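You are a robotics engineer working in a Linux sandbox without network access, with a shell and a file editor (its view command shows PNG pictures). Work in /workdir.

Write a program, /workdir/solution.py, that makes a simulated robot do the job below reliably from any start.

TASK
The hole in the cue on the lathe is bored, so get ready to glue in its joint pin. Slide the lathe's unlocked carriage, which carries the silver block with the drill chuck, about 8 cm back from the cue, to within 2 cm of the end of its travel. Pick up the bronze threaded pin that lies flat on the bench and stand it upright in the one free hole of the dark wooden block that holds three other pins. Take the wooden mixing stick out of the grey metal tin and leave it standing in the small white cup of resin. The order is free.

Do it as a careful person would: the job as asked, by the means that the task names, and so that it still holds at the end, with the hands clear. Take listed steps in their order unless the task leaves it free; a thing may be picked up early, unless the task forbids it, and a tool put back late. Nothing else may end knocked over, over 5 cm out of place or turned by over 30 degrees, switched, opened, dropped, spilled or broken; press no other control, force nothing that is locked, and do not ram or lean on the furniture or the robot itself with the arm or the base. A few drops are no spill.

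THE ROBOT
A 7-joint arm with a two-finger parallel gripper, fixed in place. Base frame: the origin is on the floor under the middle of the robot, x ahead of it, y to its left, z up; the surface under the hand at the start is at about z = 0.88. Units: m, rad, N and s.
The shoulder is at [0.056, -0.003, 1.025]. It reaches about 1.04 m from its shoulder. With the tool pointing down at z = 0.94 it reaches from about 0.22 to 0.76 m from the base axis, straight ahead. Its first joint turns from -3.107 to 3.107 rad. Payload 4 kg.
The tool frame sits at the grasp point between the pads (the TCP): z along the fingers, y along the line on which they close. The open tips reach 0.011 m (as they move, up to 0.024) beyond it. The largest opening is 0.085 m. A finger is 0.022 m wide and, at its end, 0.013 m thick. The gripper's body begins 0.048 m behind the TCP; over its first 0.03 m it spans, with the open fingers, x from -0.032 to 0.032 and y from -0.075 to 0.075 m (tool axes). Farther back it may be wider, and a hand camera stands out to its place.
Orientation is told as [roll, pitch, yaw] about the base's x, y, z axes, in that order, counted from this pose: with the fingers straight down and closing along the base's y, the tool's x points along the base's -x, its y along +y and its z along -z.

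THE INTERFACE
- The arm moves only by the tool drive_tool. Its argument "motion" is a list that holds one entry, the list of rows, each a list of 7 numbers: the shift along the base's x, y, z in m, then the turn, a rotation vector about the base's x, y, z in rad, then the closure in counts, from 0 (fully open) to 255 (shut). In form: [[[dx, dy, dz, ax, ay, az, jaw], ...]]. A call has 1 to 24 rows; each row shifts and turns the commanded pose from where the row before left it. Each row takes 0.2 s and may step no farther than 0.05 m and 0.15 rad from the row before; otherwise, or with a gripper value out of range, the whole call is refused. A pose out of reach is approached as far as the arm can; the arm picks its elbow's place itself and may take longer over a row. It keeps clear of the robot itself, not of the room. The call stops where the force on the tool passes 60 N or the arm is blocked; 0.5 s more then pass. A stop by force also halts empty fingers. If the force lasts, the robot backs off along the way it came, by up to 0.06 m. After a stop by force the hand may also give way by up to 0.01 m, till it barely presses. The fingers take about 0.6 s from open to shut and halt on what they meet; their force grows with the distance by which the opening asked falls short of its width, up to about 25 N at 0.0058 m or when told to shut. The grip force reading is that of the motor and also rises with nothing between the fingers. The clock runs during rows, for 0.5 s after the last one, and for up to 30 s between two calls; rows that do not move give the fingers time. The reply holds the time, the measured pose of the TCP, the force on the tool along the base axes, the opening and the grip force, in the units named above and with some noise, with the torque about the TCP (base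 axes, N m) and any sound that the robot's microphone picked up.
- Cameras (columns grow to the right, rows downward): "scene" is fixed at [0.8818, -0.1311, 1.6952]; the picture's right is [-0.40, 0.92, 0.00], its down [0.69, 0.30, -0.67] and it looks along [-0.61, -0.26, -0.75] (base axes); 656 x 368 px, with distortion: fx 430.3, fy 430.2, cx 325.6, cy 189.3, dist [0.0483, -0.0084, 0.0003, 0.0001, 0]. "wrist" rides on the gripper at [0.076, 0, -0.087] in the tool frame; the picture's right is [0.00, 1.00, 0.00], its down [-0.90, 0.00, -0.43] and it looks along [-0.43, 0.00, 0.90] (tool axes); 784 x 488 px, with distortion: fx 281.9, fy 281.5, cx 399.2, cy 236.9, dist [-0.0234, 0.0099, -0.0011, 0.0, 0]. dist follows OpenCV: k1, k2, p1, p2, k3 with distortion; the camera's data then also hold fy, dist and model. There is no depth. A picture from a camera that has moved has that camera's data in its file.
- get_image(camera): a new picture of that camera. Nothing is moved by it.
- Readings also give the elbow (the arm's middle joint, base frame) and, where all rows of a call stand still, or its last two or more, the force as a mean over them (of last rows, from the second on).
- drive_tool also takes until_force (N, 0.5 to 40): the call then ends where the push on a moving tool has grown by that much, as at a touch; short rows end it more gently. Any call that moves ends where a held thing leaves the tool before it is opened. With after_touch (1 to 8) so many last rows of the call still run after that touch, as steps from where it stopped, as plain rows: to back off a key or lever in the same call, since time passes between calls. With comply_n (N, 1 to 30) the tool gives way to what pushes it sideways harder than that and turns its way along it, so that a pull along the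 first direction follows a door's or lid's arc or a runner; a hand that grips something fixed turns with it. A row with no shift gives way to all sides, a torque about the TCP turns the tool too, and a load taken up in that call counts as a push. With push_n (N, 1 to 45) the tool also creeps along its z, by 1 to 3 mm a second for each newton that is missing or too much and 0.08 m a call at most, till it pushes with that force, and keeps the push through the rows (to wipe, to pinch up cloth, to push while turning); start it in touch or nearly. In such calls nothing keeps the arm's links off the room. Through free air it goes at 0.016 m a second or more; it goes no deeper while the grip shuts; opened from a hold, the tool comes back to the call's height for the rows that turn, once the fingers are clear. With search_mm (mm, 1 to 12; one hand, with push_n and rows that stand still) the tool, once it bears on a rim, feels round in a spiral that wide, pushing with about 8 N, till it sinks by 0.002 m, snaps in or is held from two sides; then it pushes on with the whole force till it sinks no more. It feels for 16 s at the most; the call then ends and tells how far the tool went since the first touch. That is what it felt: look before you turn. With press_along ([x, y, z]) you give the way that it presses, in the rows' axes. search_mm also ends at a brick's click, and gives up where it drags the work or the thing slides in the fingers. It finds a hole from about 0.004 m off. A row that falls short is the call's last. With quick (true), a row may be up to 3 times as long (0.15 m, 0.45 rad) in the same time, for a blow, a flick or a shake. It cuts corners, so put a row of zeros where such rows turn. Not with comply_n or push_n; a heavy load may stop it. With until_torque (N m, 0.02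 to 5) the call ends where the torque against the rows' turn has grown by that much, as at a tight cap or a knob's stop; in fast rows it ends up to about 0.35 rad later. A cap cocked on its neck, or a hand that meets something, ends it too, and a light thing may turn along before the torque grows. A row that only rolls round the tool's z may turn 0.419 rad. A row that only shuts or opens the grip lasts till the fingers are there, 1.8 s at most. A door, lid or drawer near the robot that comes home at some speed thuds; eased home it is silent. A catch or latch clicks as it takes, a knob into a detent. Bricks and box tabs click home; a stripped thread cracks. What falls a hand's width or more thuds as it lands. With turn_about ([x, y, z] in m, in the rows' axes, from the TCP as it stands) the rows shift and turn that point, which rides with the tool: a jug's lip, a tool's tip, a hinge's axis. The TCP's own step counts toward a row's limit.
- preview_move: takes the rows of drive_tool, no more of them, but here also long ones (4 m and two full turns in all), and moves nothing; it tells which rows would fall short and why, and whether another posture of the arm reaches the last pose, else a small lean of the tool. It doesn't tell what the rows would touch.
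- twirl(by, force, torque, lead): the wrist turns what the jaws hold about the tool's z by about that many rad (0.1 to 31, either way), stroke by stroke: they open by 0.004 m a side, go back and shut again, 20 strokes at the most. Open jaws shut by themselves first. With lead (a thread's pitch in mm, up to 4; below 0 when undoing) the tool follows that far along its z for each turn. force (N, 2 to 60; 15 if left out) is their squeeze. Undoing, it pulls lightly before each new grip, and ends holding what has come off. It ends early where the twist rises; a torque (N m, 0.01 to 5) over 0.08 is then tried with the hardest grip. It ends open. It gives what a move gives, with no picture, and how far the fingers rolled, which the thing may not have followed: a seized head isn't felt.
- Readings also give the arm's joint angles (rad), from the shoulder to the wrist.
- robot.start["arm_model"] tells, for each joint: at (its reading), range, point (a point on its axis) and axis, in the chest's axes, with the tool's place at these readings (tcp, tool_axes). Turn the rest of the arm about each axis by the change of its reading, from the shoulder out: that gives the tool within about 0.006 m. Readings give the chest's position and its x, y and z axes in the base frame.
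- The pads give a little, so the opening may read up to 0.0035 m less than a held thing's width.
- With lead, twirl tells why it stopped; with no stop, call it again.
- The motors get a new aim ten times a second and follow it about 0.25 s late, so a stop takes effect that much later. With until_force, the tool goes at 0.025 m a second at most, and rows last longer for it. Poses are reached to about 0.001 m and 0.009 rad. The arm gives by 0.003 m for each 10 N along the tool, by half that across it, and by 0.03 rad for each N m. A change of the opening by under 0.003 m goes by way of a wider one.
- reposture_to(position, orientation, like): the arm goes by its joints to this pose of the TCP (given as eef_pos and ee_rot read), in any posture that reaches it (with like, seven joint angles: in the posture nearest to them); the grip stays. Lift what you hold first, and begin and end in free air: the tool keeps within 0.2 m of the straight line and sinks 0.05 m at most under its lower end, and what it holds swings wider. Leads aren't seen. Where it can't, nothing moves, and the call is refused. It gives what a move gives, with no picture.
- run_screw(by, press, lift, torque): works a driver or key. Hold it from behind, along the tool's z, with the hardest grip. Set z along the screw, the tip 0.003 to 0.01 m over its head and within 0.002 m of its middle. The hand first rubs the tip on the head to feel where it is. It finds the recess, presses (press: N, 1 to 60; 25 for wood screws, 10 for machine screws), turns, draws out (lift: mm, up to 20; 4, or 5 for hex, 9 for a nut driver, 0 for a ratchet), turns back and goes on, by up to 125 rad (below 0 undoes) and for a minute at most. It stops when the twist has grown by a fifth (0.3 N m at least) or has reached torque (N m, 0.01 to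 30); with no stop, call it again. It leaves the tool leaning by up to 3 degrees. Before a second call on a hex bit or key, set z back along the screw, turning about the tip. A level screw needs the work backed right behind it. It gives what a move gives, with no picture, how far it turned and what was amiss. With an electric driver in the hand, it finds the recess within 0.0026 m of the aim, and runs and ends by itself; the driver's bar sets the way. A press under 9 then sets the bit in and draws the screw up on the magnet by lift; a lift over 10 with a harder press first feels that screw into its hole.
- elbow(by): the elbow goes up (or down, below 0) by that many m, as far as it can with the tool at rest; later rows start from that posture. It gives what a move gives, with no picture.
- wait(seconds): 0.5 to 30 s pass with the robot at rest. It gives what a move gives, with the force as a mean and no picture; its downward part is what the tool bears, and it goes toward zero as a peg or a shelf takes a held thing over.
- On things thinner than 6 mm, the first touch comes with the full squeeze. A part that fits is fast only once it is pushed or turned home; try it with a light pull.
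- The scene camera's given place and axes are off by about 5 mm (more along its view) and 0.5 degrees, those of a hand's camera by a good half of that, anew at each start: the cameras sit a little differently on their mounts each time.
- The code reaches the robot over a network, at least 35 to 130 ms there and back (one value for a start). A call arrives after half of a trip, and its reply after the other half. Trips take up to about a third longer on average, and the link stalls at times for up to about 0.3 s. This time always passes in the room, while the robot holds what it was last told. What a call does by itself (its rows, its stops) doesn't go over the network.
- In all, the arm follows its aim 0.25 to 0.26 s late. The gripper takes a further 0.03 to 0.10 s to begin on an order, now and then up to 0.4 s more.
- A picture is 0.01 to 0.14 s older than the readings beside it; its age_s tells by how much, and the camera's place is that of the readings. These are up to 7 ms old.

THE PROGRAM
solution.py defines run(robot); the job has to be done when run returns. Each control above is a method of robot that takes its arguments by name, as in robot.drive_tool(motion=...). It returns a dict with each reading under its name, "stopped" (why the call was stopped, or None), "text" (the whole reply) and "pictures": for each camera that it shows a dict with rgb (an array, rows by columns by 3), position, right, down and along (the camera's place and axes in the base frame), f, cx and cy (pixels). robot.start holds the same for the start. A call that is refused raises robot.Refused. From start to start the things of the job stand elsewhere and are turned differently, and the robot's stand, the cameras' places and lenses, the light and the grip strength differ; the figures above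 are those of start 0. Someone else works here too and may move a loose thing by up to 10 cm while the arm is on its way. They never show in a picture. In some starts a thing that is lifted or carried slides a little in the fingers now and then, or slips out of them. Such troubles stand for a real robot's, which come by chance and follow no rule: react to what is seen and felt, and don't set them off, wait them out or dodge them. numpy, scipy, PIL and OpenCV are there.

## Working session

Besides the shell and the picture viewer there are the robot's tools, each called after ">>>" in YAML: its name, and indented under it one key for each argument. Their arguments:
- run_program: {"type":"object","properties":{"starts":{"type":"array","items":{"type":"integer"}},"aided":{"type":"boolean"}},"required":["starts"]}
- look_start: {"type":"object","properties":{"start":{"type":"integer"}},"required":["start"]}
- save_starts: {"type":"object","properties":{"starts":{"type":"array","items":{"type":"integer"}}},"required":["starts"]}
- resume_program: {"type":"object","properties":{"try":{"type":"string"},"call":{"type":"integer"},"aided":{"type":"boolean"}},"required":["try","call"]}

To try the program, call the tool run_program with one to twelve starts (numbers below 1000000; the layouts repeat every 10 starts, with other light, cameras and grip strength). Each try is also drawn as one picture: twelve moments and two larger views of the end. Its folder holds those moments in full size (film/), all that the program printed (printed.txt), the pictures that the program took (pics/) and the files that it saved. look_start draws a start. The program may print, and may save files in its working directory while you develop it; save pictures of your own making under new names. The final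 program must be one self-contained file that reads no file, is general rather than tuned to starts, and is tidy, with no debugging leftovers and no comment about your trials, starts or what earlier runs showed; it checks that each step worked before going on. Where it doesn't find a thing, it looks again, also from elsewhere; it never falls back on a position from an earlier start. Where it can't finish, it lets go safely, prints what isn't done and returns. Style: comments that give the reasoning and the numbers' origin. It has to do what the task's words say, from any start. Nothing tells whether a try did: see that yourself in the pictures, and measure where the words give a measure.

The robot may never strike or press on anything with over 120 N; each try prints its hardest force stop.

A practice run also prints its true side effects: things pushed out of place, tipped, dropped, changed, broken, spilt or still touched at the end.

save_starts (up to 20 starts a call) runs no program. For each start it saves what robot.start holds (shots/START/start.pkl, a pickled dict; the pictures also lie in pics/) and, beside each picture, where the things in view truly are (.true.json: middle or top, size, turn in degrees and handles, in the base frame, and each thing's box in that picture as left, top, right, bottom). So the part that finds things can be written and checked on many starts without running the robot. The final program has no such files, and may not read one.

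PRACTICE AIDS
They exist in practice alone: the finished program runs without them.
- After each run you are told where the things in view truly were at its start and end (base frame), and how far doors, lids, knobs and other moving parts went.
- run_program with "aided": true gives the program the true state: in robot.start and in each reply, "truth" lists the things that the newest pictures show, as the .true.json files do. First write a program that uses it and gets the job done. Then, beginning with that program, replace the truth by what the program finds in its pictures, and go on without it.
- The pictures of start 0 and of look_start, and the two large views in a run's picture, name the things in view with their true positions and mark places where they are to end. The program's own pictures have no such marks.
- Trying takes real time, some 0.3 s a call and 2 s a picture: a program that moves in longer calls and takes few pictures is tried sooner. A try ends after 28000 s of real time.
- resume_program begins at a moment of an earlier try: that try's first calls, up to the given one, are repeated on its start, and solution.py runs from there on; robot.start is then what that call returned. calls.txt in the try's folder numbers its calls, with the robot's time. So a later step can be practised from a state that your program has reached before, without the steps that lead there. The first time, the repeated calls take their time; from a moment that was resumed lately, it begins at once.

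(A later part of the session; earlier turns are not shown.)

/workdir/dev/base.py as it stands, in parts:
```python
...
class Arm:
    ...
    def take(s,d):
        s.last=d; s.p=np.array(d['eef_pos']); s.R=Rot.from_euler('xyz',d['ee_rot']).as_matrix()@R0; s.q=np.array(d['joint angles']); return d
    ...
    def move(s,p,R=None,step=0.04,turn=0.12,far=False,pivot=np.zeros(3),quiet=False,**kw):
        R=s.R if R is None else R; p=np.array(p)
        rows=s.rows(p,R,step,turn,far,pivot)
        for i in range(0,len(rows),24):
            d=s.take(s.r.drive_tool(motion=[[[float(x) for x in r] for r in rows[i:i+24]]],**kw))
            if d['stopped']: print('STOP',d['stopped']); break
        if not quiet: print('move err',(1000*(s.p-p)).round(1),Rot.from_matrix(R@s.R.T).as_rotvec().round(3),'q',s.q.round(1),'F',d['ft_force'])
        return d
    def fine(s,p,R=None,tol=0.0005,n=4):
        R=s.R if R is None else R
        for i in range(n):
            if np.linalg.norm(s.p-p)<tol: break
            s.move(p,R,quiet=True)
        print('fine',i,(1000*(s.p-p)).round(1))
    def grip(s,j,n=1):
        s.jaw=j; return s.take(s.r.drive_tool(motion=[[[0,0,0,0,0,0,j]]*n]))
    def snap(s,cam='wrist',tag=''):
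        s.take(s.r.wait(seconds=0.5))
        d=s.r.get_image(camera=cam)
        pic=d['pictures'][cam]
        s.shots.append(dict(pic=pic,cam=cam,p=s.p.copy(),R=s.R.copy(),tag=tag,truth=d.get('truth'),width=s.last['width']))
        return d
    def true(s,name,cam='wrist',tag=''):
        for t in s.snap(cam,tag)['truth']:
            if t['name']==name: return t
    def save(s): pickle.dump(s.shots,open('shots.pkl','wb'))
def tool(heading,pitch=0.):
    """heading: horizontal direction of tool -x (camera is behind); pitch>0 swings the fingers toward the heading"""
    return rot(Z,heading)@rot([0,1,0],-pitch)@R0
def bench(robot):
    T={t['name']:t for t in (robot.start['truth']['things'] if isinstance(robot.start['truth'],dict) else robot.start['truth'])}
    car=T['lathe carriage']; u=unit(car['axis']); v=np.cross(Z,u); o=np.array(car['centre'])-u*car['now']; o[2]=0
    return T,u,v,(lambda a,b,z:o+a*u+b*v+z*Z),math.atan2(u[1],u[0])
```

View /workdir/dev/m1.png

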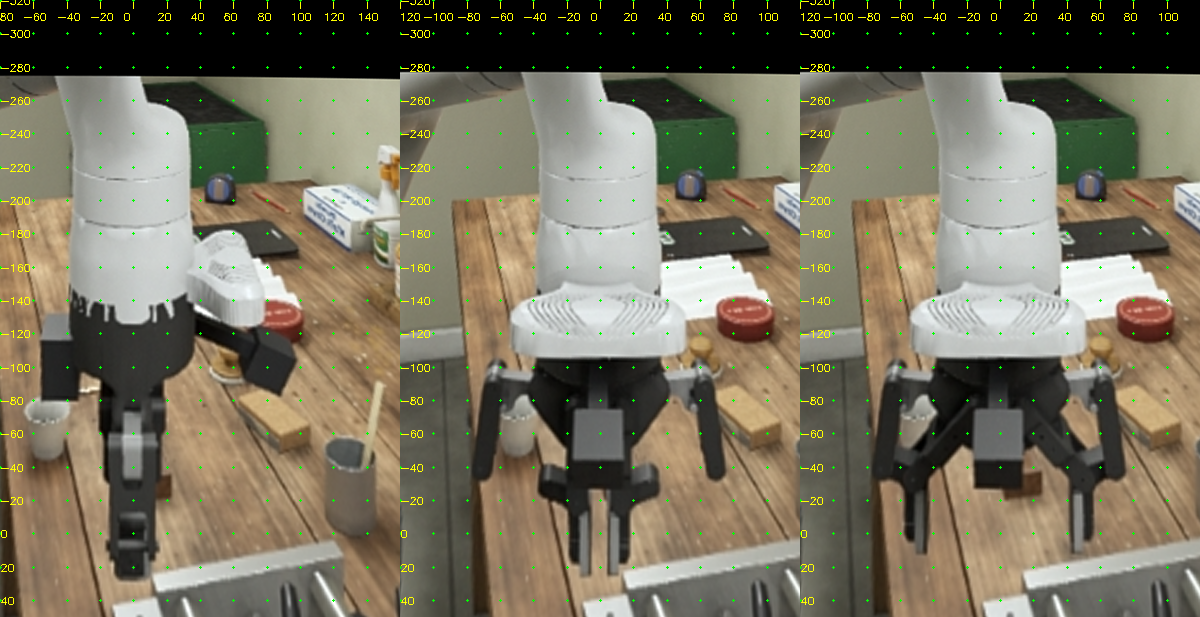

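View /workdir/dev/m2.png

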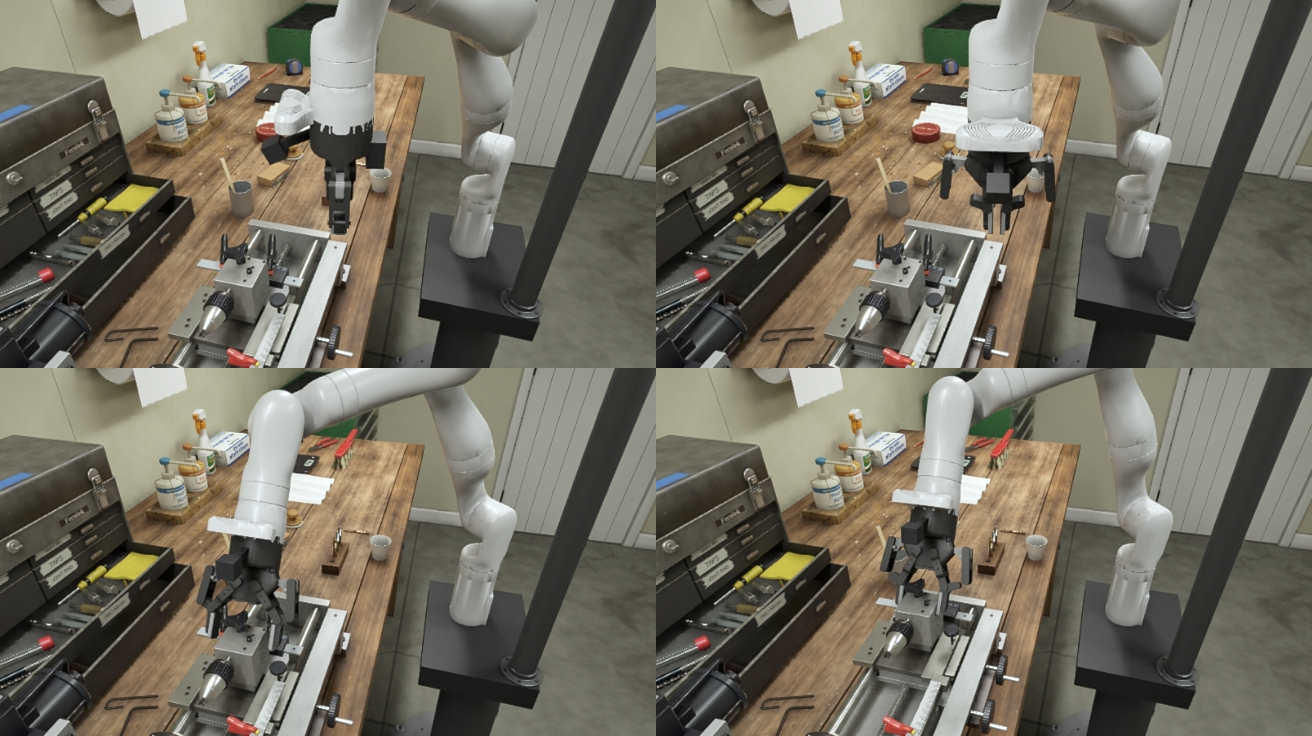

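```bash
cd /workdir
cat dev/base.py > solution.py; cat >> solution.py <<'E'
def run(robot):
    A=Arm(robot); T,u,v,L,ang=bench(robot)
    th=np.radians(35); A.move(A.p+[0,0,0.03])
    R=tool(ang+np.pi/2,th); A.grip(184)
    t=np.array([-np.cos(th),0,np.sin(th)]); dn=np.array([np.sin(th),0,np.cos(th)])
    c=np.array([0.011,0,0.024])-0.0045*dn
    pin=np.array(T['bronze joint pin']['centre']); pin[2]=0.8845
    ell=0.042
    G=pin+(0.038-ell)*v-R@c
    A.move(G+[0,0,0.15],tool(ang+np.pi/2,-0.2),far=True); A.snap()
    A.move(G+[0,0,0.05],R,pivot=c); A.snap(); A.fine(G+[0,0,0.012],R); A.snap()
    d=A.move(G-[0,0,0.004],R,step=0.001,until_force=2); print('touch',A.p-G,d['ft_force'])
    d=A.take(robot.wait(seconds=0.5)); print(A.p-G,d['ft_force'])
    d=A.move(A.p+[0,0,0.001]); print(A.p-G,d['ft_force'])
    d=A.grip(255); print(d['width'],d['grasp_force'],d['ft_force'],d['wrist_torque'],A.p-G)
    def rel(tag):
        p=A.true('bronze joint pin',tag=tag); print(tag,p and (p['centre'],p['tilt'],p['yaw'],((np.array(p['centre'])-A.p)@A.R*1000).round(1)),A.last['width'],A.last['ft_force'])
    print('expect',(c+(ell-0.038)*t)*1000); rel('grasp')
    A.move(A.p+[0,0,0.04],step=0.01); rel('lift')
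    hole=np.array(T['free hole of the pin block']['top']); hole[2]=0.908
    R2=tool(ang+np.radians(20),th-np.pi/2); tip=c+ell*t
    A.move(A.p+[0,0,0.1]); 
    A.move(hole+[0,0,0.07]-R2@tip+0.02*u,R2,pivot=c,far=True); rel('turned')
    A.move(hole+[0,0,0.01]-R2@tip+0.025*v+0.04*u,R2); rel('side')
    A.move(hole+[0,0,0.01]-R2@tip+0.015*u,R2); rel('near')
    A.fine(hole+[0,0,0.005]-R2@tip,R2); rel('over'); A.snap('scene')
    for off in ([0,0],[0.0015,0],[0.003,0],[-0.0015,0],[-0.003,0],[0,0.0015],[0,0.003],[0,-0.0015],[0,-0.003]):
        P=hole-R2@tip+off[0]*u+off[1]*v
        A.fine(P+[0,0,0.005],R2); p0=A.p.copy()
        d=A.move(A.p-[0,0,0.015],step=0.001,until_force=2,quiet=True)
        print('TRY',off,'at',((p0-hole+R2@tip)@np.array([u,v]).T*1000).round(1),'depth',round((A.p-P)[2]*1000,1),d['ft_force'])
        rel('in'); b=[t for t in A.shots[-1]['truth'] if t['name']=='drilled pin block']; print(b and b[0]['centre'])
        A.move(P+[0,0,0.005],step=0.003,quiet=True)
    A.fine(hole+[0,0,0.005]-R2@tip,R2)
    d=A.move(A.p-[0,0,0.03],step=0.002,until_force=3); print((A.p+R2@tip)[2]); rel('deep')
    A.grip(200); rel('open')
    A.move(A.p-0.06*A.R[:,2],step=0.01); rel('away'); A.move(A.p+[0,0,0.1]); rel('end')
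    A.save()
E
```

```text
(no output)
```

>>> run_program:
  starts: [8]
  aided: true

```text
start 8: the program ran to its end; ended at 120 s after 117 calls; force stops 0; side effects: none; picture: runs/006_start8/film.png
truly, at the start (base frame, m): lathe carriage middle [0.419, 0.568, 0.966], slid to 0.08 (shut 0.0, open 0.11); bronze joint pin middle [0.388, -0.11, 0.885], turned 90.0 degrees; free hole of the pin block top [0.41, 0.089, 0.887], turned 0.0 degrees; wooden mixing stick middle [0.632, 0.18, 0.953], turned 90.0 degrees; mixing cup middle [0.306, -0.005, 0.905], turned -140.0 degrees; clamp jaw middle [0.422, 0.454, 1.02], turned to -0.3 degrees (shut -25.0, open 20.0); spring clamp middle [0.422, 0.454, 0.995], turned -73.0 degrees; cross feed wheel middle [0.29, 0.546, 0.96], turned to -0.0 degrees (shut 0.0, open 1440.0); carriage thumbscrew middle [0.375, 0.545, 1.024], turned to 90.0 degrees (shut 0.0, open 120.0); three-wing lock knob middle [0.434, 0.534, 1.091], turned to 0.0 degrees (shut 0.0, open 120.0); cross slide middle [0.426, 0.538, 1.032], slid to -0.0 (shut 0.0, open 0.008); clamp jaw middle [0.506, 0.458, 1.012], turned to -0.9 degrees (shut -23.0, open 20.0); wooden shim middle [0.494, 0.482, 1.0], turned 0.0 degrees; spring clamp middle [0.506, 0.457, 0.992], turned -67.0 degrees; drill chuck middle [0.435, 0.596, 1.056], slid to 0.0 (shut 0.0, open 0.04); carriage feed wheel middle [0.29, 0.634, 0.96], turned to 576.0 degrees (shut 0.0, open 792.0)
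truly, at the end (base frame, m): lathe carriage middle [0.419, 0.568, 0.966], slid to 0.08 (shut 0.0, open 0.11); bronze joint pin middle [0.41, 0.089, 0.926], turned 31.0 degrees; free hole of the pin block top [0.41, 0.089, 0.887], turned 0.0 degrees; wooden mixing stick middle [0.632, 0.18, 0.953], turned 90.0 degrees; mixing cup middle [0.306, -0.005, 0.905], turned -140.0 degrees; brass joint pin middle [0.41, 0.063, 0.926], turned 0.0 degrees; steel joint pin middle [0.41, 0.037, 0.926], turned 0.0 degrees; steel joint pin middle [0.41, 0.011, 0.926], turned 0.0 degrees; drilled pin block middle [0.41, 0.05, 0.894], turned 0.0 degrees; tin of mixing sticks middle [0.61, 0.18, 0.915], turned 0.0 degrees; clamp jaw middle [0.422, 0.454, 1.02], turned to -0.3 degrees (shut -25.0, open 20.0); spring clamp middle [0.422, 0.454, 0.995], turned -73.0 degrees; cork sanding block middle [0.59, 0.02, 0.893], turned 75.0 degrees; clamp jaw middle [0.506, 0.458, 1.012], turned to -0.9 degrees (shut -23.0, open 20.0); wooden shim middle [0.494, 0.482, 1.0], turned 0.0 degrees; three-wing lock knob middle [0.434, 0.534, 1.091], turned to 0.0 degrees (shut 0.0, open 120.0)
truly, parts that move: lathe carriage slides from 0 (shut) to 110 (open) mm: 80 at the start, 80 to 80 on the way, 80 at the end; clamp jaw turns from -25 (shut) to 20 (open) degrees: -0.3 at the start, -0.3 to -0.3 on the way, -0.3 at the end; cross feed wheel turns from 0 (shut) to 1440 (open) degrees: -0 at the start, -0 to -0 on the way, -0 at the end; carriage thumbscrew turns from 0 (shut) to 120 (open) degrees: 90 at the start, 90 to 90 on the way, 90 at the end; three-wing lock knob turns from 0 (shut) to 120 (open) degrees: 0 at the start, 0 to 0 on the way, 0 at the end; cross slide slides from 0 (shut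) to 8 (open) mm: -0 at the start, -0 to -0 on the way, -0 at the end; clamp jaw turns from -23 (shut) to 20 (open) degrees: -0.9 at the start, -0.9 to -0.9 on the way, -0.9 at the end; drill chuck slides from 0 (shut) to 40 (open) mm: 0 at the start, 0 to 0 on the way, 0 at the end
ch as was asked; the commanded pose now lies on the row's line, as far along as the tool got
TRY [-0.003, 0] at [-2.8 -0. ] depth 1.7 [0.5, 0.3, 0.5]
in ([0.41, 0.085, 0.946], 0, 21.0, array([ 4.2, -0.3, 24.7])) 0.0093 [0.4, -0.2, 0.3]
[0.41, 0.05, 0.894]
fine 3 [ 0.   0.4 -0.6]
STOP stopped in row 6: the force on the tool changed by as much as was asked; the commanded pose now lies on the row's line, as far along as the tool got
TRY [0, 0.0015] at [0.4 1.5] depth 1.8 [-0.1, 0.1, 0.3]
in ([0.408, 0.087, 0.946], 1, 21.0, array([ 4. , -0.1, 24.3])) 0.0093 [-0.3, 0.6, -0.6]
[0.41, 0.05, 0.894]
fine 1 [-0.3 -0.2  0. ]
STOP stopped in row 6: the force on the tool changed by as much as was asked; the commanded pose now lies on the row's line, as far along as the tool got
TRY [0, 0.003] at [-0.2  3.3] depth 1.8 [0.2, -0.1, 0.6]
in ([0.407, 0.089, 0.946], 0, 21.0, array([ 4.1, -0.1, 24.4])) 0.0093 [0.3, 0.9, -0.3]
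[0.41, 0.05, 0.894]
fine 2 [0.2 0.  0.3]
STOP stopped in row 7: the force on the tool changed by as much as was asked; the commanded pose now lies on the row's line, as far along as the tool got
TRY [0, -0.0015] at [ 0.  -1.7] depth 1.8 [0.0, 0.0, 0.5]
in ([0.412, 0.088, 0.946], 0, 21.0, array([ 4. , -0.2, 24.3])) 0.0093 [-0.1, -0.1, 0.3]
[0.41, 0.05, 0.894]
fine 3 [ 0.6 -0.9 -0.6]
STOP stopped in row 6: the force on the tool changed by as much as was asked; the commanded pose now lies on the row's line, as far along as the tool got
TRY [0, -0.003] at [-0.9 -3.6] depth 1.8 [-0.1, -1.1, -0.3]
in ([0.412, 0.088, 0.946], 1, 21.0, array([ 4.2,  0.5, 24.3])) 0.0093 [-0.3, 0.3, 0.6]
[0.41, 0.05, 0.894]
fine 3 [ 0.3 -0.8  0.6]
STOP stopped in row 4: the force on the tool changed by as much as was asked; the commanded pose now lies on the row's line, as far along as the tool got
move err [ 0.   0.6 26.3] [0.002 0.    0.003] q [ 1.2  0.6  0.3  1.9  0.7  1.3 -2.4] F [0.3, 0.6, 0.4]
0.9099448380147538
deep ([0.411, 0.088, 0.946], 1, 22.0, array([ 4.2, -0.1, 24.5])) 0.0093 [0.1, 0.6, 0.1]
open ([0.41, 0.089, 0.926], 0, 31.0, array([-12.9,   0.6,  34.9])) 0.0181 [0.0, -0.4, -0.7]
move err [-1.9  0.8  0.1] [-0.001 -0.     0.   ] q [ 1.2  0.6  0.3  1.8  0.6  1.5 -2.4] F [1.0, 1.2, 0.1]
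away ([0.41, 0.089, 0.926], 0, 31.0, array([-12.3,  -1.1,  95.7])) 0.0181 [-0.4, -0.5, 0.1]
move err [ 0.1 -0.6  1.3] [-0.003  0.001 -0.   ] q [ 1.2  0.4  0.3  1.6  0.6  1.7 -2.2] F [-0.2, 0.6, 0.4]
end ([0.41, 0.089, 0.926], 0, 31.0, array([-95. ,  -0.5, 153.4])) 0.0181 [0.1, 0.3, 0.4]
```

```bash
cd /workdir; head -45 runs/006_start8/printed.txt | cut -c1-180
```

```text
move err [-0.7 -1.3 -0.5] [-0.002  0.     0.   ] q [ 1.1  0.1 -0.   1.4  0.   1.7  2. ] F [-0.2, 0.3, 0.7]
move err [ 0.9  1.2 -0.6] [-0.003 -0.003  0.005] q [ 0.2 -0.   0.6  1.9 -0.1  1.1  0.4] F [-0.2, 0.0, 0.8]
move err [-1.3  0.2 -1.1] [ 0.    -0.    -0.002] q [ 0.1  0.7  0.6  1.5 -0.1  1.7  0.5] F [0.3, 0.6, 0.2]
fine 3 [0.9 0.9 1.4]
STOP stopped in row 16: the force on the tool changed by as much as was asked; the commanded pose now lies on the row's line, as far along as the tool got
move err [1.6 0.4 4. ] [-0.     0.005 -0.006] q [ 0.1  0.8  0.6  1.5 -0.2  1.5  0.5] F [0.3, -0.6, 0.4]
touch [0.0016 0.0004 0.    ] [0.3, -0.6, 0.4]
[0.0016 0.0004 0.    ] [0.2, 0.4, 0.1]
move err [-0.1  0.1 -0.2] [0. 0. 0.] q [ 0.1  0.8  0.6  1.5 -0.2  1.5  0.5] F [-0.2, -0.5, -0.1]
[0.0015 0.0005 0.0008] [-0.2, -0.5, -0.1]
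0.0093 45.3 [-0.4, 0.3, 0.6] [-0.01, -0.03, -0.01] [0.0015 0.0005 0.0007]
expect [ 5.1423  0.     22.6081]
grasp ([0.388, -0.11, 0.885], 90, 90.0, array([ 3.9,  0.5, 23.7])) 0.0093 [-0.4, -0.8, -0.1]
move err [ 0.1 -0.2  1.4] [-0.     0.002  0.   ] q [ 0.1  0.7  0.6  1.5 -0.1  1.6  0.5] F [0.3, 0.0, -0.6]
lift ([0.388, -0.11, 0.925], 90, 90.0, array([ 4.3,  0.2, 24.6])) 0.0093 [-0.7, -0.1, 0.2]
move err [-1.8  0.6 -2.3] [ 0.002  0.002 -0.001] q [ 0.1  0.6  0.6  1.3 -0.1  1.9  0.5] F [0.2, -0.2, 0.0]
move err [-0.8  0.2  2. ] [-0.     0.001 -0.004] q [ 1.2  0.5  0.3  1.7  0.7  1.5 -2.3] F [0.1, -0.1, -0.5]
turned ([0.41, 0.108, 1.016], 0, 22.0, array([ 4.2, -0.3, 24.9])) 0.0093 [0.1, -1.1, -0.8]
move err [ 0.8  0.  -1.1] [-0.004  0.001  0.004] q [ 1.2  0.6  0.3  1.8  0.6  1.4 -2.5] F [0.5, -0.4, 0.3]
side ([0.386, 0.128, 0.953], 1, 21.0, array([ 4.1,  0.3, 24.8])) 0.0093 [0.5, -0.3, 0.0]
move err [ 1.1 -0.6  0.6] [-0.     0.001  0.   ] q [ 1.2  0.6  0.3  1.8  0.6  1.4 -2.4] F [-0.7, 0.5, -1.0]
near ([0.411, 0.103, 0.955], 0, 22.0, array([ 4.3,  0. , 24.1])) 0.0093 [0.4, -0.3, 0.3]
fine 3 [-0.3 -0.3 -0.3]
over ([0.41, 0.088, 0.949], 0, 22.0, array([ 4.2, -0. , 24.3])) 0.0093 [0.3, -0.9, -0.7]
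fine 0 [-0.4 -0.2 -0.3]
TRY [0, 0] at [-0.2  0.4] depth -9.1 [-0.1, 0.8, -0.2]
in ([0.41, 0.089, 0.935], 0, 22.0, array([ 3.8, -0.2, 24.4])) 0.0093 [-0.3, 0.3, -1.0]
[0.41, 0.05, 0.894]
fine 3 [ 0.3  0.  -0.3]
STOP stopped in row 6: the force on the tool changed by as much as was asked; the commanded pose now lies on the row's line, as far along as the tool got
TRY [0.0015, 0] at [ 1.5 -0.3] depth 1.6 [-0.5, -0.6, 0.8]
in ([0.411, 0.09, 0.946], 0, 21.0, array([ 4.2,  0.3, 24.3])) 0.0093 [-0.6, 0.8, 0.5]
[0.41, 0.05, 0.894]
fine 2 [-0.3 -0.1  0. ]
STOP stopped in row 6: the force on the tool changed by as much as was asked; the commanded pose now lies on the row's line, as far along as the tool got
TRY [0.003, 0] at [2.9 0.3] depth 1.8 [0.6, -0.4, -0.1]
in ([0.409, 0.091, 0.946], 0, 21.0, array([ 3.9,  0.3, 24. ])) 0.0093 [-0.2, -0.6, 0.2]
[0.41, 0.05, 0.894]
fine 3 [ 1.1 -0.3  0.8]
STOP stopped in row 6: the force on the tool changed by as much as was asked; the commanded pose now lies on the row's line, as far along as the tool got
TRY [-0.0015, 0] at [-1.8 -1.1] depth 1.7 [-1.1, 0.4, 0.8]
in ([0.411, 0.086, 0.946], 1, 21.0, array([ 4.3, -0.3, 24.3])) 0.0093 [0.6, 0.2, 0.6]
[0.41, 0.05, 0.894]
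fine 3 [ 0.   0.2 -0.2]
STOP stopped in row 5: the force on the tool changed by as much as was asked; the commanded pose now lies on the row's line, as far along as the tool got
```

```bash
cd /workdir; python3 - <<'E'
import sys; sys.path.insert(0,'dev')
from viz import *
S=[s for s in pickle.load(open('runs/006_start8/shots.pkl','rb')) if s['cam']=='wrist']
print([s['tag'] for s in S])
ims=[S[k]['pic']['rgb'][110:400,290:510] for k in (1,2,3,4,5,6,7,8,9,10,19,20)]
save('dev/m1.png',cv2.resize(np.vstack([np.hstack(ims[:4]),np.hstack(ims[4:8]),np.hstack(ims[8:])]),None,fx=1.7,fy=1.7,interpolation=cv2.INTER_CUBIC))
E
grep -n "" runs/006_start8/calls.txt | sed -n '22,40p' | tr '\n' ';'
```

```text
['', '', '', 'grasp', 'lift', 'turned', 'side', 'near', 'over', 'in', 'in', 'in', 'in', 'in', 'in', 'in', 'in', 'in', 'deep', 'open', 'away', 'end']
22:22 27.7 s drive_tool;23:23 28.9 s wait;24:24 28.9 s get_image;25:25 30.2 s drive_tool;26:26 34.7 s drive_tool;27:27 35.8 s wait;28:28 35.9 s get_image;29:29 36.9 s drive_tool;30:30 38.0 s wait;31:31 38.1 s get_image;32:32 39.0 s drive_tool;33:33 40.2 s wait;34:34 40.3 s get_image;35:35 41.1 s drive_tool;36:36 41.9 s drive_tool;37:37 43.0 s drive_tool;38:38 44.1 s wait;39:39 44.2 s get_image;40:40 45.4 s wait;
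```

View /workdir/dev/m1.png

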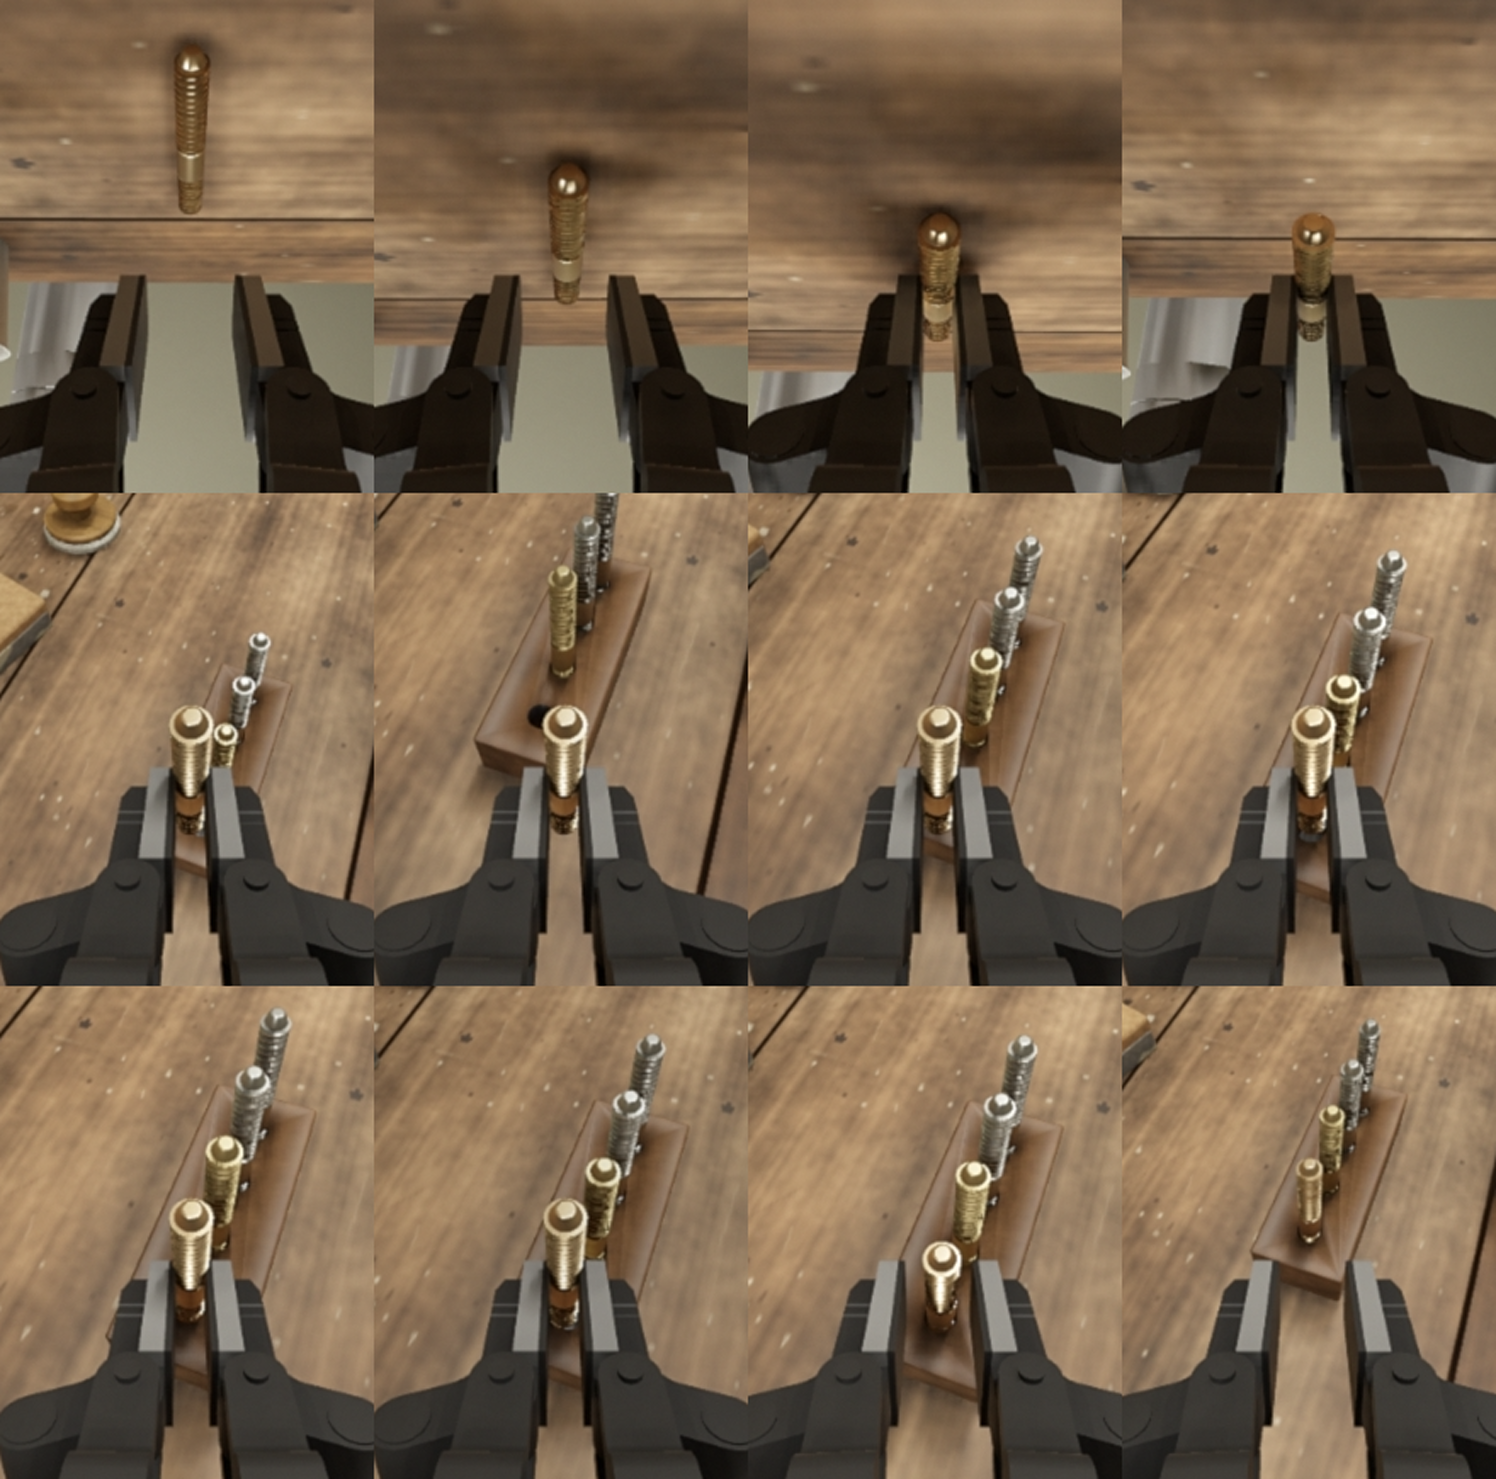

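```bash
cd /workdir; cat dev/base.py > solution.py; cat >> solution.py <<'E'
def run(robot):
    A=Arm(robot); A.jaw=255
    P=A.p+[0.0003,0.0003,0]
    def rel(tag):
        p=A.true('bronze joint pin',tag=tag); b=[t for t in A.shots[-1]['truth'] if t['name']=='drilled pin block']
        print('   ',tag,p and (p['centre'],p['tilt'],((np.array(p['centre'])-A.p)@A.R*1000).round(1)),b and (b[0]['centre'],b[0]['yaw']),A.last['ft_force'])
    for off,push in (([0.0015,0],8),([0,0.002],8),([-0.002,-0.001],4),([0.001,-0.0025],4),([0,0.003],2),([0.002,0],2)):
        A.fine(P+[*off,0]); p0=A.p.copy(); t0=A.last['time']
        d=A.move(A.p-[0,0,0.008],step=0.001,until_force=2,quiet=True)
        d=A.take(robot.drive_tool(motion=[[[0,0,0,0,0,0,255]]*2],push_n=push,search_mm=4,press_along=[0,0,-1]))
        print('TRY',off,push,((A.p-P)*1000).round(1),d['ft_force'],round(d['time']-t0,1),d['stopped'],{k:v for k,v in d.items() if k not in robot.start})
        rel('in')
        A.move([*A.p[:2],P[2]],step=0.003,quiet=True)
    A.save()
E
```

```text
(no output)
```

>>> resume_program:
  try: "006_start8"
  call: 38
  aided: true

```text
start 8: the program ran to its end; ended at 143 s after 48 calls; force stops 0; side effects: joint pin is still touched; picture: runs/007_start8/film.png
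truly, at the start (base frame, m): lathe carriage middle [0.419, 0.568, 0.966], slid to 0.08 (shut 0.0, open 0.11); bronze joint pin middle [0.388, -0.11, 0.885], turned 90.0 degrees; free hole of the pin block top [0.41, 0.089, 0.887], turned 0.0 degrees; wooden mixing stick middle [0.632, 0.18, 0.953], turned 90.0 degrees; mixing cup middle [0.306, -0.005, 0.905], turned -140.0 degrees; clamp jaw middle [0.422, 0.454, 1.02], turned to -0.3 degrees (shut -25.0, open 20.0); spring clamp middle [0.422, 0.454, 0.995], turned -73.0 degrees; cross feed wheel middle [0.29, 0.546, 0.96], turned to -0.0 degrees (shut 0.0, open 1440.0); carriage thumbscrew middle [0.375, 0.545, 1.024], turned to 90.0 degrees (shut 0.0, open 120.0); three-wing lock knob middle [0.434, 0.534, 1.091], turned to 0.0 degrees (shut 0.0, open 120.0); cross slide middle [0.426, 0.538, 1.032], slid to -0.0 (shut 0.0, open 0.008); clamp jaw middle [0.506, 0.458, 1.012], turned to -0.9 degrees (shut -23.0, open 20.0); wooden shim middle [0.494, 0.482, 1.0], turned 0.0 degrees; spring clamp middle [0.506, 0.457, 0.992], turned -67.0 degrees; drill chuck middle [0.435, 0.596, 1.056], slid to 0.0 (shut 0.0, open 0.04); carriage feed wheel middle [0.29, 0.634, 0.96], turned to 576.0 degrees (shut 0.0, open 792.0)
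truly, at the end (base frame, m): lathe carriage middle [0.419, 0.568, 0.966], slid to 0.08 (shut 0.0, open 0.11); bronze joint pin middle [0.412, 0.088, 0.95], turned 19.0 degrees; free hole of the pin block top [0.412, 0.089, 0.887], turned -1.0 degrees; wooden mixing stick middle [0.632, 0.18, 0.953], turned 90.0 degrees; mixing cup middle [0.306, -0.005, 0.905], turned -140.0 degrees; brass joint pin middle [0.411, 0.063, 0.926], turned -1.0 degrees; steel joint pin middle [0.411, 0.037, 0.926], turned -1.0 degrees; drilled pin block middle [0.411, 0.05, 0.894], turned -1.0 degrees; steel joint pin middle [0.411, 0.011, 0.926], turned -1.0 degrees; cork sanding block middle [0.59, 0.02, 0.893], turned 75.0 degrees; tin of mixing sticks middle [0.61, 0.18, 0.915], turned 0.0 degrees; felt buffing pad middle [0.58, -0.11, 0.902], turned 0.0 degrees; spring clamp middle [0.422, 0.454, 0.995], turned -73.0 degrees; clamp jaw middle [0.422, 0.454, 1.02], turned to -0.3 degrees (shut -25.0, open 20.0); clamp jaw middle [0.506, 0.458, 1.012], turned to -0.9 degrees (shut -23.0, open 20.0); wooden shim middle [0.494, 0.482, 1.0], turned 0.0 degrees
truly, parts that move: lathe carriage slides from 0 (shut) to 110 (open) mm: 80 at the start, 80 to 80 on the way, 80 at the end; clamp jaw turns from -25 (shut) to 20 (open) degrees: -0.3 at the start, -0.3 to -0.3 on the way, -0.3 at the end; cross feed wheel turns from 0 (shut) to 1440 (open) degrees: -0 at the start, -0 to -0 on the way, -0 at the end; carriage thumbscrew turns from 0 (shut) to 120 (open) degrees: 90 at the start, 90 to 90 on the way, 90 at the end; three-wing lock knob turns from 0 (shut) to 120 (open) degrees: 0 at the start, 0 to 0 on the way, 0 at the end; cross slide slides from 0 (shut) to 8 (open) mm: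 -0 at the start, -0 to -0 on the way, -0 at the end; clamp jaw turns from -23 (shut) to 20 (open) degrees: -0.9 at the start, -0.9 to -0.9 on the way, -0.9 at the end; drill chuck slides from 0 (shut) to 40 (open) mm: 0 at the start, 0 to 0 on the way, 0 at the end
ded pose is now the measured one {"joints allow a turn about the tool's z of": [2.618, -6.109], 'the tool went since the first touch': [0.0024, 0.003, -0.0201], 'stopped in row 2': 'it sank and bears again, or is held from two sides; the commanded pose is now the measured one'}
    in ([0.41, 0.09, 0.926], 1, array([ 4.3,  0.2, 23.4])) ([0.41, 0.051, 0.894], 0.0) [-1.1, 0.0, 0.7]
fine 3 [-0.4 -0.2 -0.1]
STOP stopped in row 8: the force on the tool changed by as much as was asked; the commanded pose now lies on the row's line, as far along as the tool got
TRY [0.001, -0.0025] 4 [  3.1   0.9 -24.7] [-0.4, 1.0, 1.2] 17.6 stopped in row 2: it sank and bears again, or is held from two sides; the commanded pose is now the measured one {"joints allow a turn about the tool's z of": [2.618, -6.109], 'the tool went since the first touch': [0.0027, 0.0043, -0.0201], 'stopped in row 2': 'it sank and bears again, or is held from two sides; the commanded pose is now the measured one'}
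    in ([0.413, 0.089, 0.926], 1, array([ 4.5,  0.1, 23.7])) ([0.411, 0.05, 0.894], -1.0) [0.0, -0.1, 0.0]
fine 1 [ 0.3  0.  -0.3]
STOP stopped in row 7: the force on the tool changed by as much as was asked; the commanded pose now lies on the row's line, as far along as the tool got
TRY [0, 0.003] 2 [  1.9   1.4 -24.7] [-0.4, 0.3, 0.1] 10.9 stopped in row 2: it sank and bears again, or is held from two sides; the commanded pose is now the measured one {"joints allow a turn about the tool's z of": [2.618, -6.109], 'the tool went since the first touch': [0.0023, -0.0019, -0.0199], 'stopped in row 2': 'it sank and bears again, or is held from two sides; the commanded pose is now the measured one'}
    in ([0.412, 0.089, 0.926], 1, array([ 4.8,  0.2, 24.3])) ([0.411, 0.051, 0.894], -1.0) [1.0, -0.3, 0.6]
fine 3 [0.1 0.5 0.2]
STOP stopped in row 9: the force on the tool changed by as much as was asked; the commanded pose now lies on the row's line, as far along as the tool got
TRY [0.002, 0] 2 [  1.8   0.6 -24.7] [0.4, 0.1, -0.1] 8.8 stopped in row 2: it sank and bears again, or is held from two sides; the commanded pose is now the measured one {"joints allow a turn about the tool's z of": [2.618, -6.109], 'the tool went since the first touch': [0.0004, 0.0009, -0.0199], 'stopped in row 2': 'it sank and bears again, or is held from two sides; the commanded pose is now the measured one'}
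    in ([0.412, 0.089, 0.926], 1, array([ 4.4, -0.4, 23.6])) ([0.411, 0.05, 0.894], -1.0) [-0.2, -0.6, 1.3]
```

```bash
cd /workdir; grep -v STOP runs/007*/printed.txt | cut -c1-420 | head -12
```

```text
fine 3 [-0.8 -0.1 -0.6]
TRY [0.0015, 0] 8 [ -0.4   1.2 -23.9] [0.1, 1.1, 0.9] 7.2 stopped in row 2: it sank and bears again, or is held from two sides; the commanded pose is now the measured one {"joints allow a turn about the tool's z of": [2.618, -6.109], 'the tool went since the first touch': [-0.0024, 0.0007, -0.0202], 'stopped in row 2': 'it sank and bears again, or is held from two sides; the commanded pose is now the measured one'}
    in ([0.41, 0.089, 0.926], 0, array([ 4.8, -0.2, 24.4])) ([0.41, 0.05, 0.894], 0.0) [-0.3, -0.1, 0.4]
fine 1 [ 0.3 -0.2 -0.1]
TRY [0, 0.002] 8 [ -1.4   1.4 -24.4] [0.0, -0.2, 1.2] 7.2 stopped in row 2: it sank and bears again, or is held from two sides; the commanded pose is now the measured one {"joints allow a turn about the tool's z of": [2.618, -6.109], 'the tool went since the first touch': [-0.0019, 0.0001, -0.0202], 'stopped in row 2': 'it sank and bears again, or is held from two sides; the commanded pose is now the measured one'}
    in ([0.409, 0.09, 0.926], 1, array([ 4.3, -0.2, 23.7])) ([0.409, 0.051, 0.894], 1.0) [-0.4, -0.8, 0.7]
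fine 3 [-0.1 -0.7  0.1]
TRY [-0.002, -0.001] 4 [  0.4   1.5 -24.7] [-0.2, 0.0, 0.8] 9.7 stopped in row 2: it sank and bears again, or is held from two sides; the commanded pose is now the measured one {"joints allow a turn about the tool's z of": [2.618, -6.109], 'the tool went since the first touch': [0.0024, 0.003, -0.0201], 'stopped in row 2': 'it sank and bears again, or is held from two sides; the commanded pose is now the measured one
    in ([0.41, 0.09, 0.926], 1, array([ 4.3,  0.2, 23.4])) ([0.41, 0.051, 0.894], 0.0) [-1.1, 0.0, 0.7]
fine 3 [-0.4 -0.2 -0.1]
TRY [0.001, -0.0025] 4 [  3.1   0.9 -24.7] [-0.4, 1.0, 1.2] 17.6 stopped in row 2: it sank and bears again, or is held from two sides; the commanded pose is now the measured one {"joints allow a turn about the tool's z of": [2.618, -6.109], 'the tool went since the first touch': [0.0027, 0.0043, -0.0201], 'stopped in row 2': 'it sank and bears again, or is held from two sides; the commanded pose is now the measured o
    in ([0.413, 0.089, 0.926], 1, array([ 4.5,  0.1, 23.7])) ([0.411, 0.05, 0.894], -1.0) [0.0, -0.1, 0.0]
```

```bash
cd /workdir
cat dev/base.py > solution.py; cat >> solution.py <<'E'
def run(robot):
    A=Arm(robot); T,u,v,L,ang=bench(robot)
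    cup=np.array(T['mixing cup']['centre'])
    def rel(tag):
        p=A.true('wooden mixing stick',tag=tag); b=[t['centre'] for t in A.shots[-1]['truth'] if t['name'] in('mixing cup','tin of mixing sticks')]
        print('   ',tag,p and (p['centre'],p['tilt'],p['yaw'],p['foot_top_z'],((np.array(p['centre'])-A.p)@A.R*1000).round(1)),b,A.last['width'],A.last['ft_force'])
    s=-v*np.sin(np.radians(11))+Z*np.cos(np.radians(11)); C=np.array(T['wooden mixing stick']['centre'])
    A.move(A.p+[0,0,0.03]); A.grip(150)
    R=tool(ang+np.pi/2,-np.radians(30)); c=np.array([0,0,0.010]); G=C+0.048*s-R@c
    A.move(G+[0,0,0.1]+0.1*v,R,far=True); rel('look'); A.move(G+[0,0,0.05]+0.05*v,R); rel('look');A.fine(G+0.04*s,R); rel('look'); A.move(G,step=0.01); rel('at')
    A.grip(255); rel('grip')
    foot=(C-0.07*s-A.p)@A.R; sh=s@A.R
    A.move(A.p+0.085*s,step=0.015); rel('out'); A.snap('scene')
    lean=np.radians(12); h=ang+np.pi/2+1.2
    R2=tool(h,-np.radians(41)+lean); d=-np.array([np.cos(h),np.sin(h),0])
    print('stick dir',R2@sh,d)
    F=cup*[1,1,0]+0.97*Z
    A.move(F-R2@foot,R2,far=True); rel('over')
    F=cup*[1,1,0]+0.94*Z+0.004*d
    A.fine(F-R2@foot,R2); rel('over'); A.snap('scene')
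    A.move(A.p-0.045*Z,step=0.008); rel('down')
    r=A.move(A.p-0.02*Z,step=0.002,until_force=1.2); print((A.p+A.R@foot),r['ft_force']); rel('touch')
    A.move(A.p+0.001*Z+0.006*d,step=0.002); rel('lean')
    A.grip(190); rel('open'); A.grip(150);
    A.move(A.p-0.07*A.R[:,2],step=0.01); rel('away'); A.move(A.p+[0,0,0.08]); robot.wait(seconds=10); rel('end'); A.snap('scene')
    A.save()
E
```

```text
(no output)
```

>>> run_program:
  starts: [9]
  aided: true

```text
start 9: the program ran to its end; ended at 68 s after 59 calls; force stops 0; side effects: none; picture: runs/008_start9/film.png
truly, at the start (base frame, m): lathe carriage middle [0.519, 0.668, 0.966], slid to 0.08 (shut 0.0, open 0.11); bronze joint pin middle [0.488, -0.01, 0.885], turned 90.0 degrees; free hole of the pin block top [0.51, 0.189, 0.887], turned 0.0 degrees; wooden mixing stick middle [0.732, 0.28, 0.953], turned 90.0 degrees; mixing cup middle [0.397, -0.07, 0.905], turned 34.0 degrees; steel joint pin middle [0.51, 0.111, 0.926], turned 0.0 degrees; steel joint pin middle [0.51, 0.137, 0.926], turned 0.0 degrees; brass joint pin middle [0.51, 0.163, 0.926], turned 0.0 degrees; drilled pin block middle [0.51, 0.15, 0.894], turned 0.0 degrees
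truly, at the end (base frame, m): lathe carriage middle [0.519, 0.668, 0.966], slid to 0.08 (shut 0.0, open 0.11); bronze joint pin middle [0.488, -0.01, 0.885], turned 90.0 degrees; free hole of the pin block top [0.51, 0.189, 0.887], turned 0.0 degrees; wooden mixing stick middle [0.409, -0.033, 0.943], turned 162.0 degrees; mixing cup middle [0.397, -0.069, 0.905], turned 34.0 degrees; steel joint pin middle [0.51, 0.111, 0.926], turned 0.0 degrees; steel joint pin middle [0.51, 0.137, 0.926], turned 0.0 degrees; brass joint pin middle [0.51, 0.163, 0.926], turned 0.0 degrees; drilled pin block middle [0.51, 0.15, 0.894], turned 0.0 degrees; felt buffing pad middle [0.68, -0.01, 0.902], turned 0.0 degrees; cork sanding block middle [0.69, 0.12, 0.893], turned 75.0 degrees
truly, parts that move: lathe carriage slides from 0 (shut) to 110 (open) mm: 80 at the start, 80 to 80 on the way, 80 at the end; clamp jaw turns from -23 (shut) to 20 (open) degrees: -0.9 at the start, -0.9 to -0.9 on the way, -0.9 at the end; clamp jaw turns from -25 (shut) to 20 (open) degrees: -0.3 at the start, -0.3 to -0.3 on the way, -0.3 at the end; chest catch turns from 0 (shut) to 80 (open) degrees: 0 at the start, 0 to 0 on the way, 0 at the end; clamp jaw turns from -23 (shut) to 20 (open) degrees: -0.9 at the start, -0.9 to -0.9 on the way, -0.9 at the end
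, 0.905], [0.71, 0.28, 0.915]] 0.0351 [0.0, -0.2, 0.3]
    grip ([0.732, 0.28, 0.953], 11, 92.0, [0.884, 1.022], array([-30.9,   0.4,  46. ])) [[0.397, -0.07, 0.905], [0.71, 0.28, 0.915]] 0.0118 [-0.2, -0.3, -0.5]
move err [ 0.6 -2.2 -0.6] [ 0.    -0.001  0.   ] q [ 0.6  0.8  0.3  0.7 -0.   1.2 -0.4] F [0.4, 0.4, -0.3]
    out ([0.749, 0.279, 1.036], 11, 92.0, [0.967, 1.105], array([-31.1,  -0.3,  46.2])) [[0.397, -0.07, 0.905], [0.711, 0.28, 0.915]] 0.0118 [-0.5, 0.1, 0.0]
stick dir [0.0828 0.1924 0.9778] [ 0.3624  0.932  -0.    ]
move err [0.8 1.1 3.8] [-0.004 -0.    -0.004] q [-0.8  0.1 -0.2  1.7 -0.5  1.4  1.8] F [-0.3, 0.2, -0.4]
    over ([0.403, -0.055, 1.042], 12, 160.0, [0.973, 1.11], array([-30.7,  -0.5,  46.2])) [[0.397, -0.07, 0.905]] 0.0118 [-0.1, -0.3, 0.2]
fine 3 [-0.5  0.5  0. ]
    over ([0.403, -0.052, 1.008], 12, 160.0, [0.94, 1.077], array([-31.3,  -0.2,  46.3])) [[0.397, -0.07, 0.905]] 0.0118 [0.0, 0.1, -0.4]
move err [-1.4  2.  -0.1] [ 0.007 -0.001 -0.003] q [-0.8  0.2 -0.2  1.9 -0.5  1.2  1.9] F [-0.6, -0.4, -0.6]
    down ([0.402, -0.05, 0.963], 13, 161.0, [0.895, 1.032], array([-30.9,  -0.3,  46.8])) [[0.397, -0.07, 0.905]] 0.0118 [0.8, 0.6, 0.5]
STOP stopped in row 8: the force on the tool changed by as much as was asked; the commanded pose now lies on the row's line, as far along as the tool got
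move err [0.3 0.3 8.8] [ 0.002 -0.001 -0.   ] q [-0.8  0.2 -0.3  1.9 -0.5  1.2  1.9] F [-0.1, -0.6, 1.1]
[ 0.3969 -0.0642  0.8841] [-0.1, -0.6, 1.1]
    touch ([0.402, -0.05, 0.953], 13, 160.0, [0.884, 1.021], array([-30.7,  -0.4,  45.6])) [[0.397, -0.07, 0.905]] 0.0118 [0.6, 0.4, 0.6]
move err [ 0.4 -0.2  0.2] [0.001 0.002 0.001] q [-0.8  0.2 -0.3  1.9 -0.5  1.2  1.9] F [0.2, -0.4, 0.1]
    lean ([0.405, -0.045, 0.954], 13, 160.0, [0.885, 1.022], array([-30.7,   0.2,  45.6])) [[0.397, -0.07, 0.905]] 0.0118 [0.0, -0.1, -0.2]
    open ([0.409, -0.033, 0.943], 53, 162.0, [0.9, 0.986], array([-25. ,  -0.5,  61.5])) [[0.397, -0.069, 0.905]] 0.0216 [-0.4, -0.3, -0.1]
move err [ 0.8 -1.1 -0. ] [ 0.002 -0.001 -0.   ] q [-0.9  0.1 -0.3  1.8 -0.5  1.4  1.9] F [0.3, 0.1, 0.2]
    away ([0.409, -0.033, 0.943], 53, 162.0, [0.9, 0.986], array([-24.4,  -1.4, 131.3])) [[0.397, -0.069, 0.905]] 0.0348 [0.0, -0.5, -1.6]
move err [ 0.2  1.  -1.2] [0.003 0.001 0.001] q [-0.9  0.1 -0.3  1.5 -0.5  1.6  1.8] F [0.4, 1.0, 0.0]
    end ([0.409, -0.033, 0.943], 53, 162.0, [0.9, 0.986], array([-63.3,  -1.4, 199.4])) [[0.397, -0.069, 0.905]] 0.0348 [0.4, 0.3, -0.4]
```

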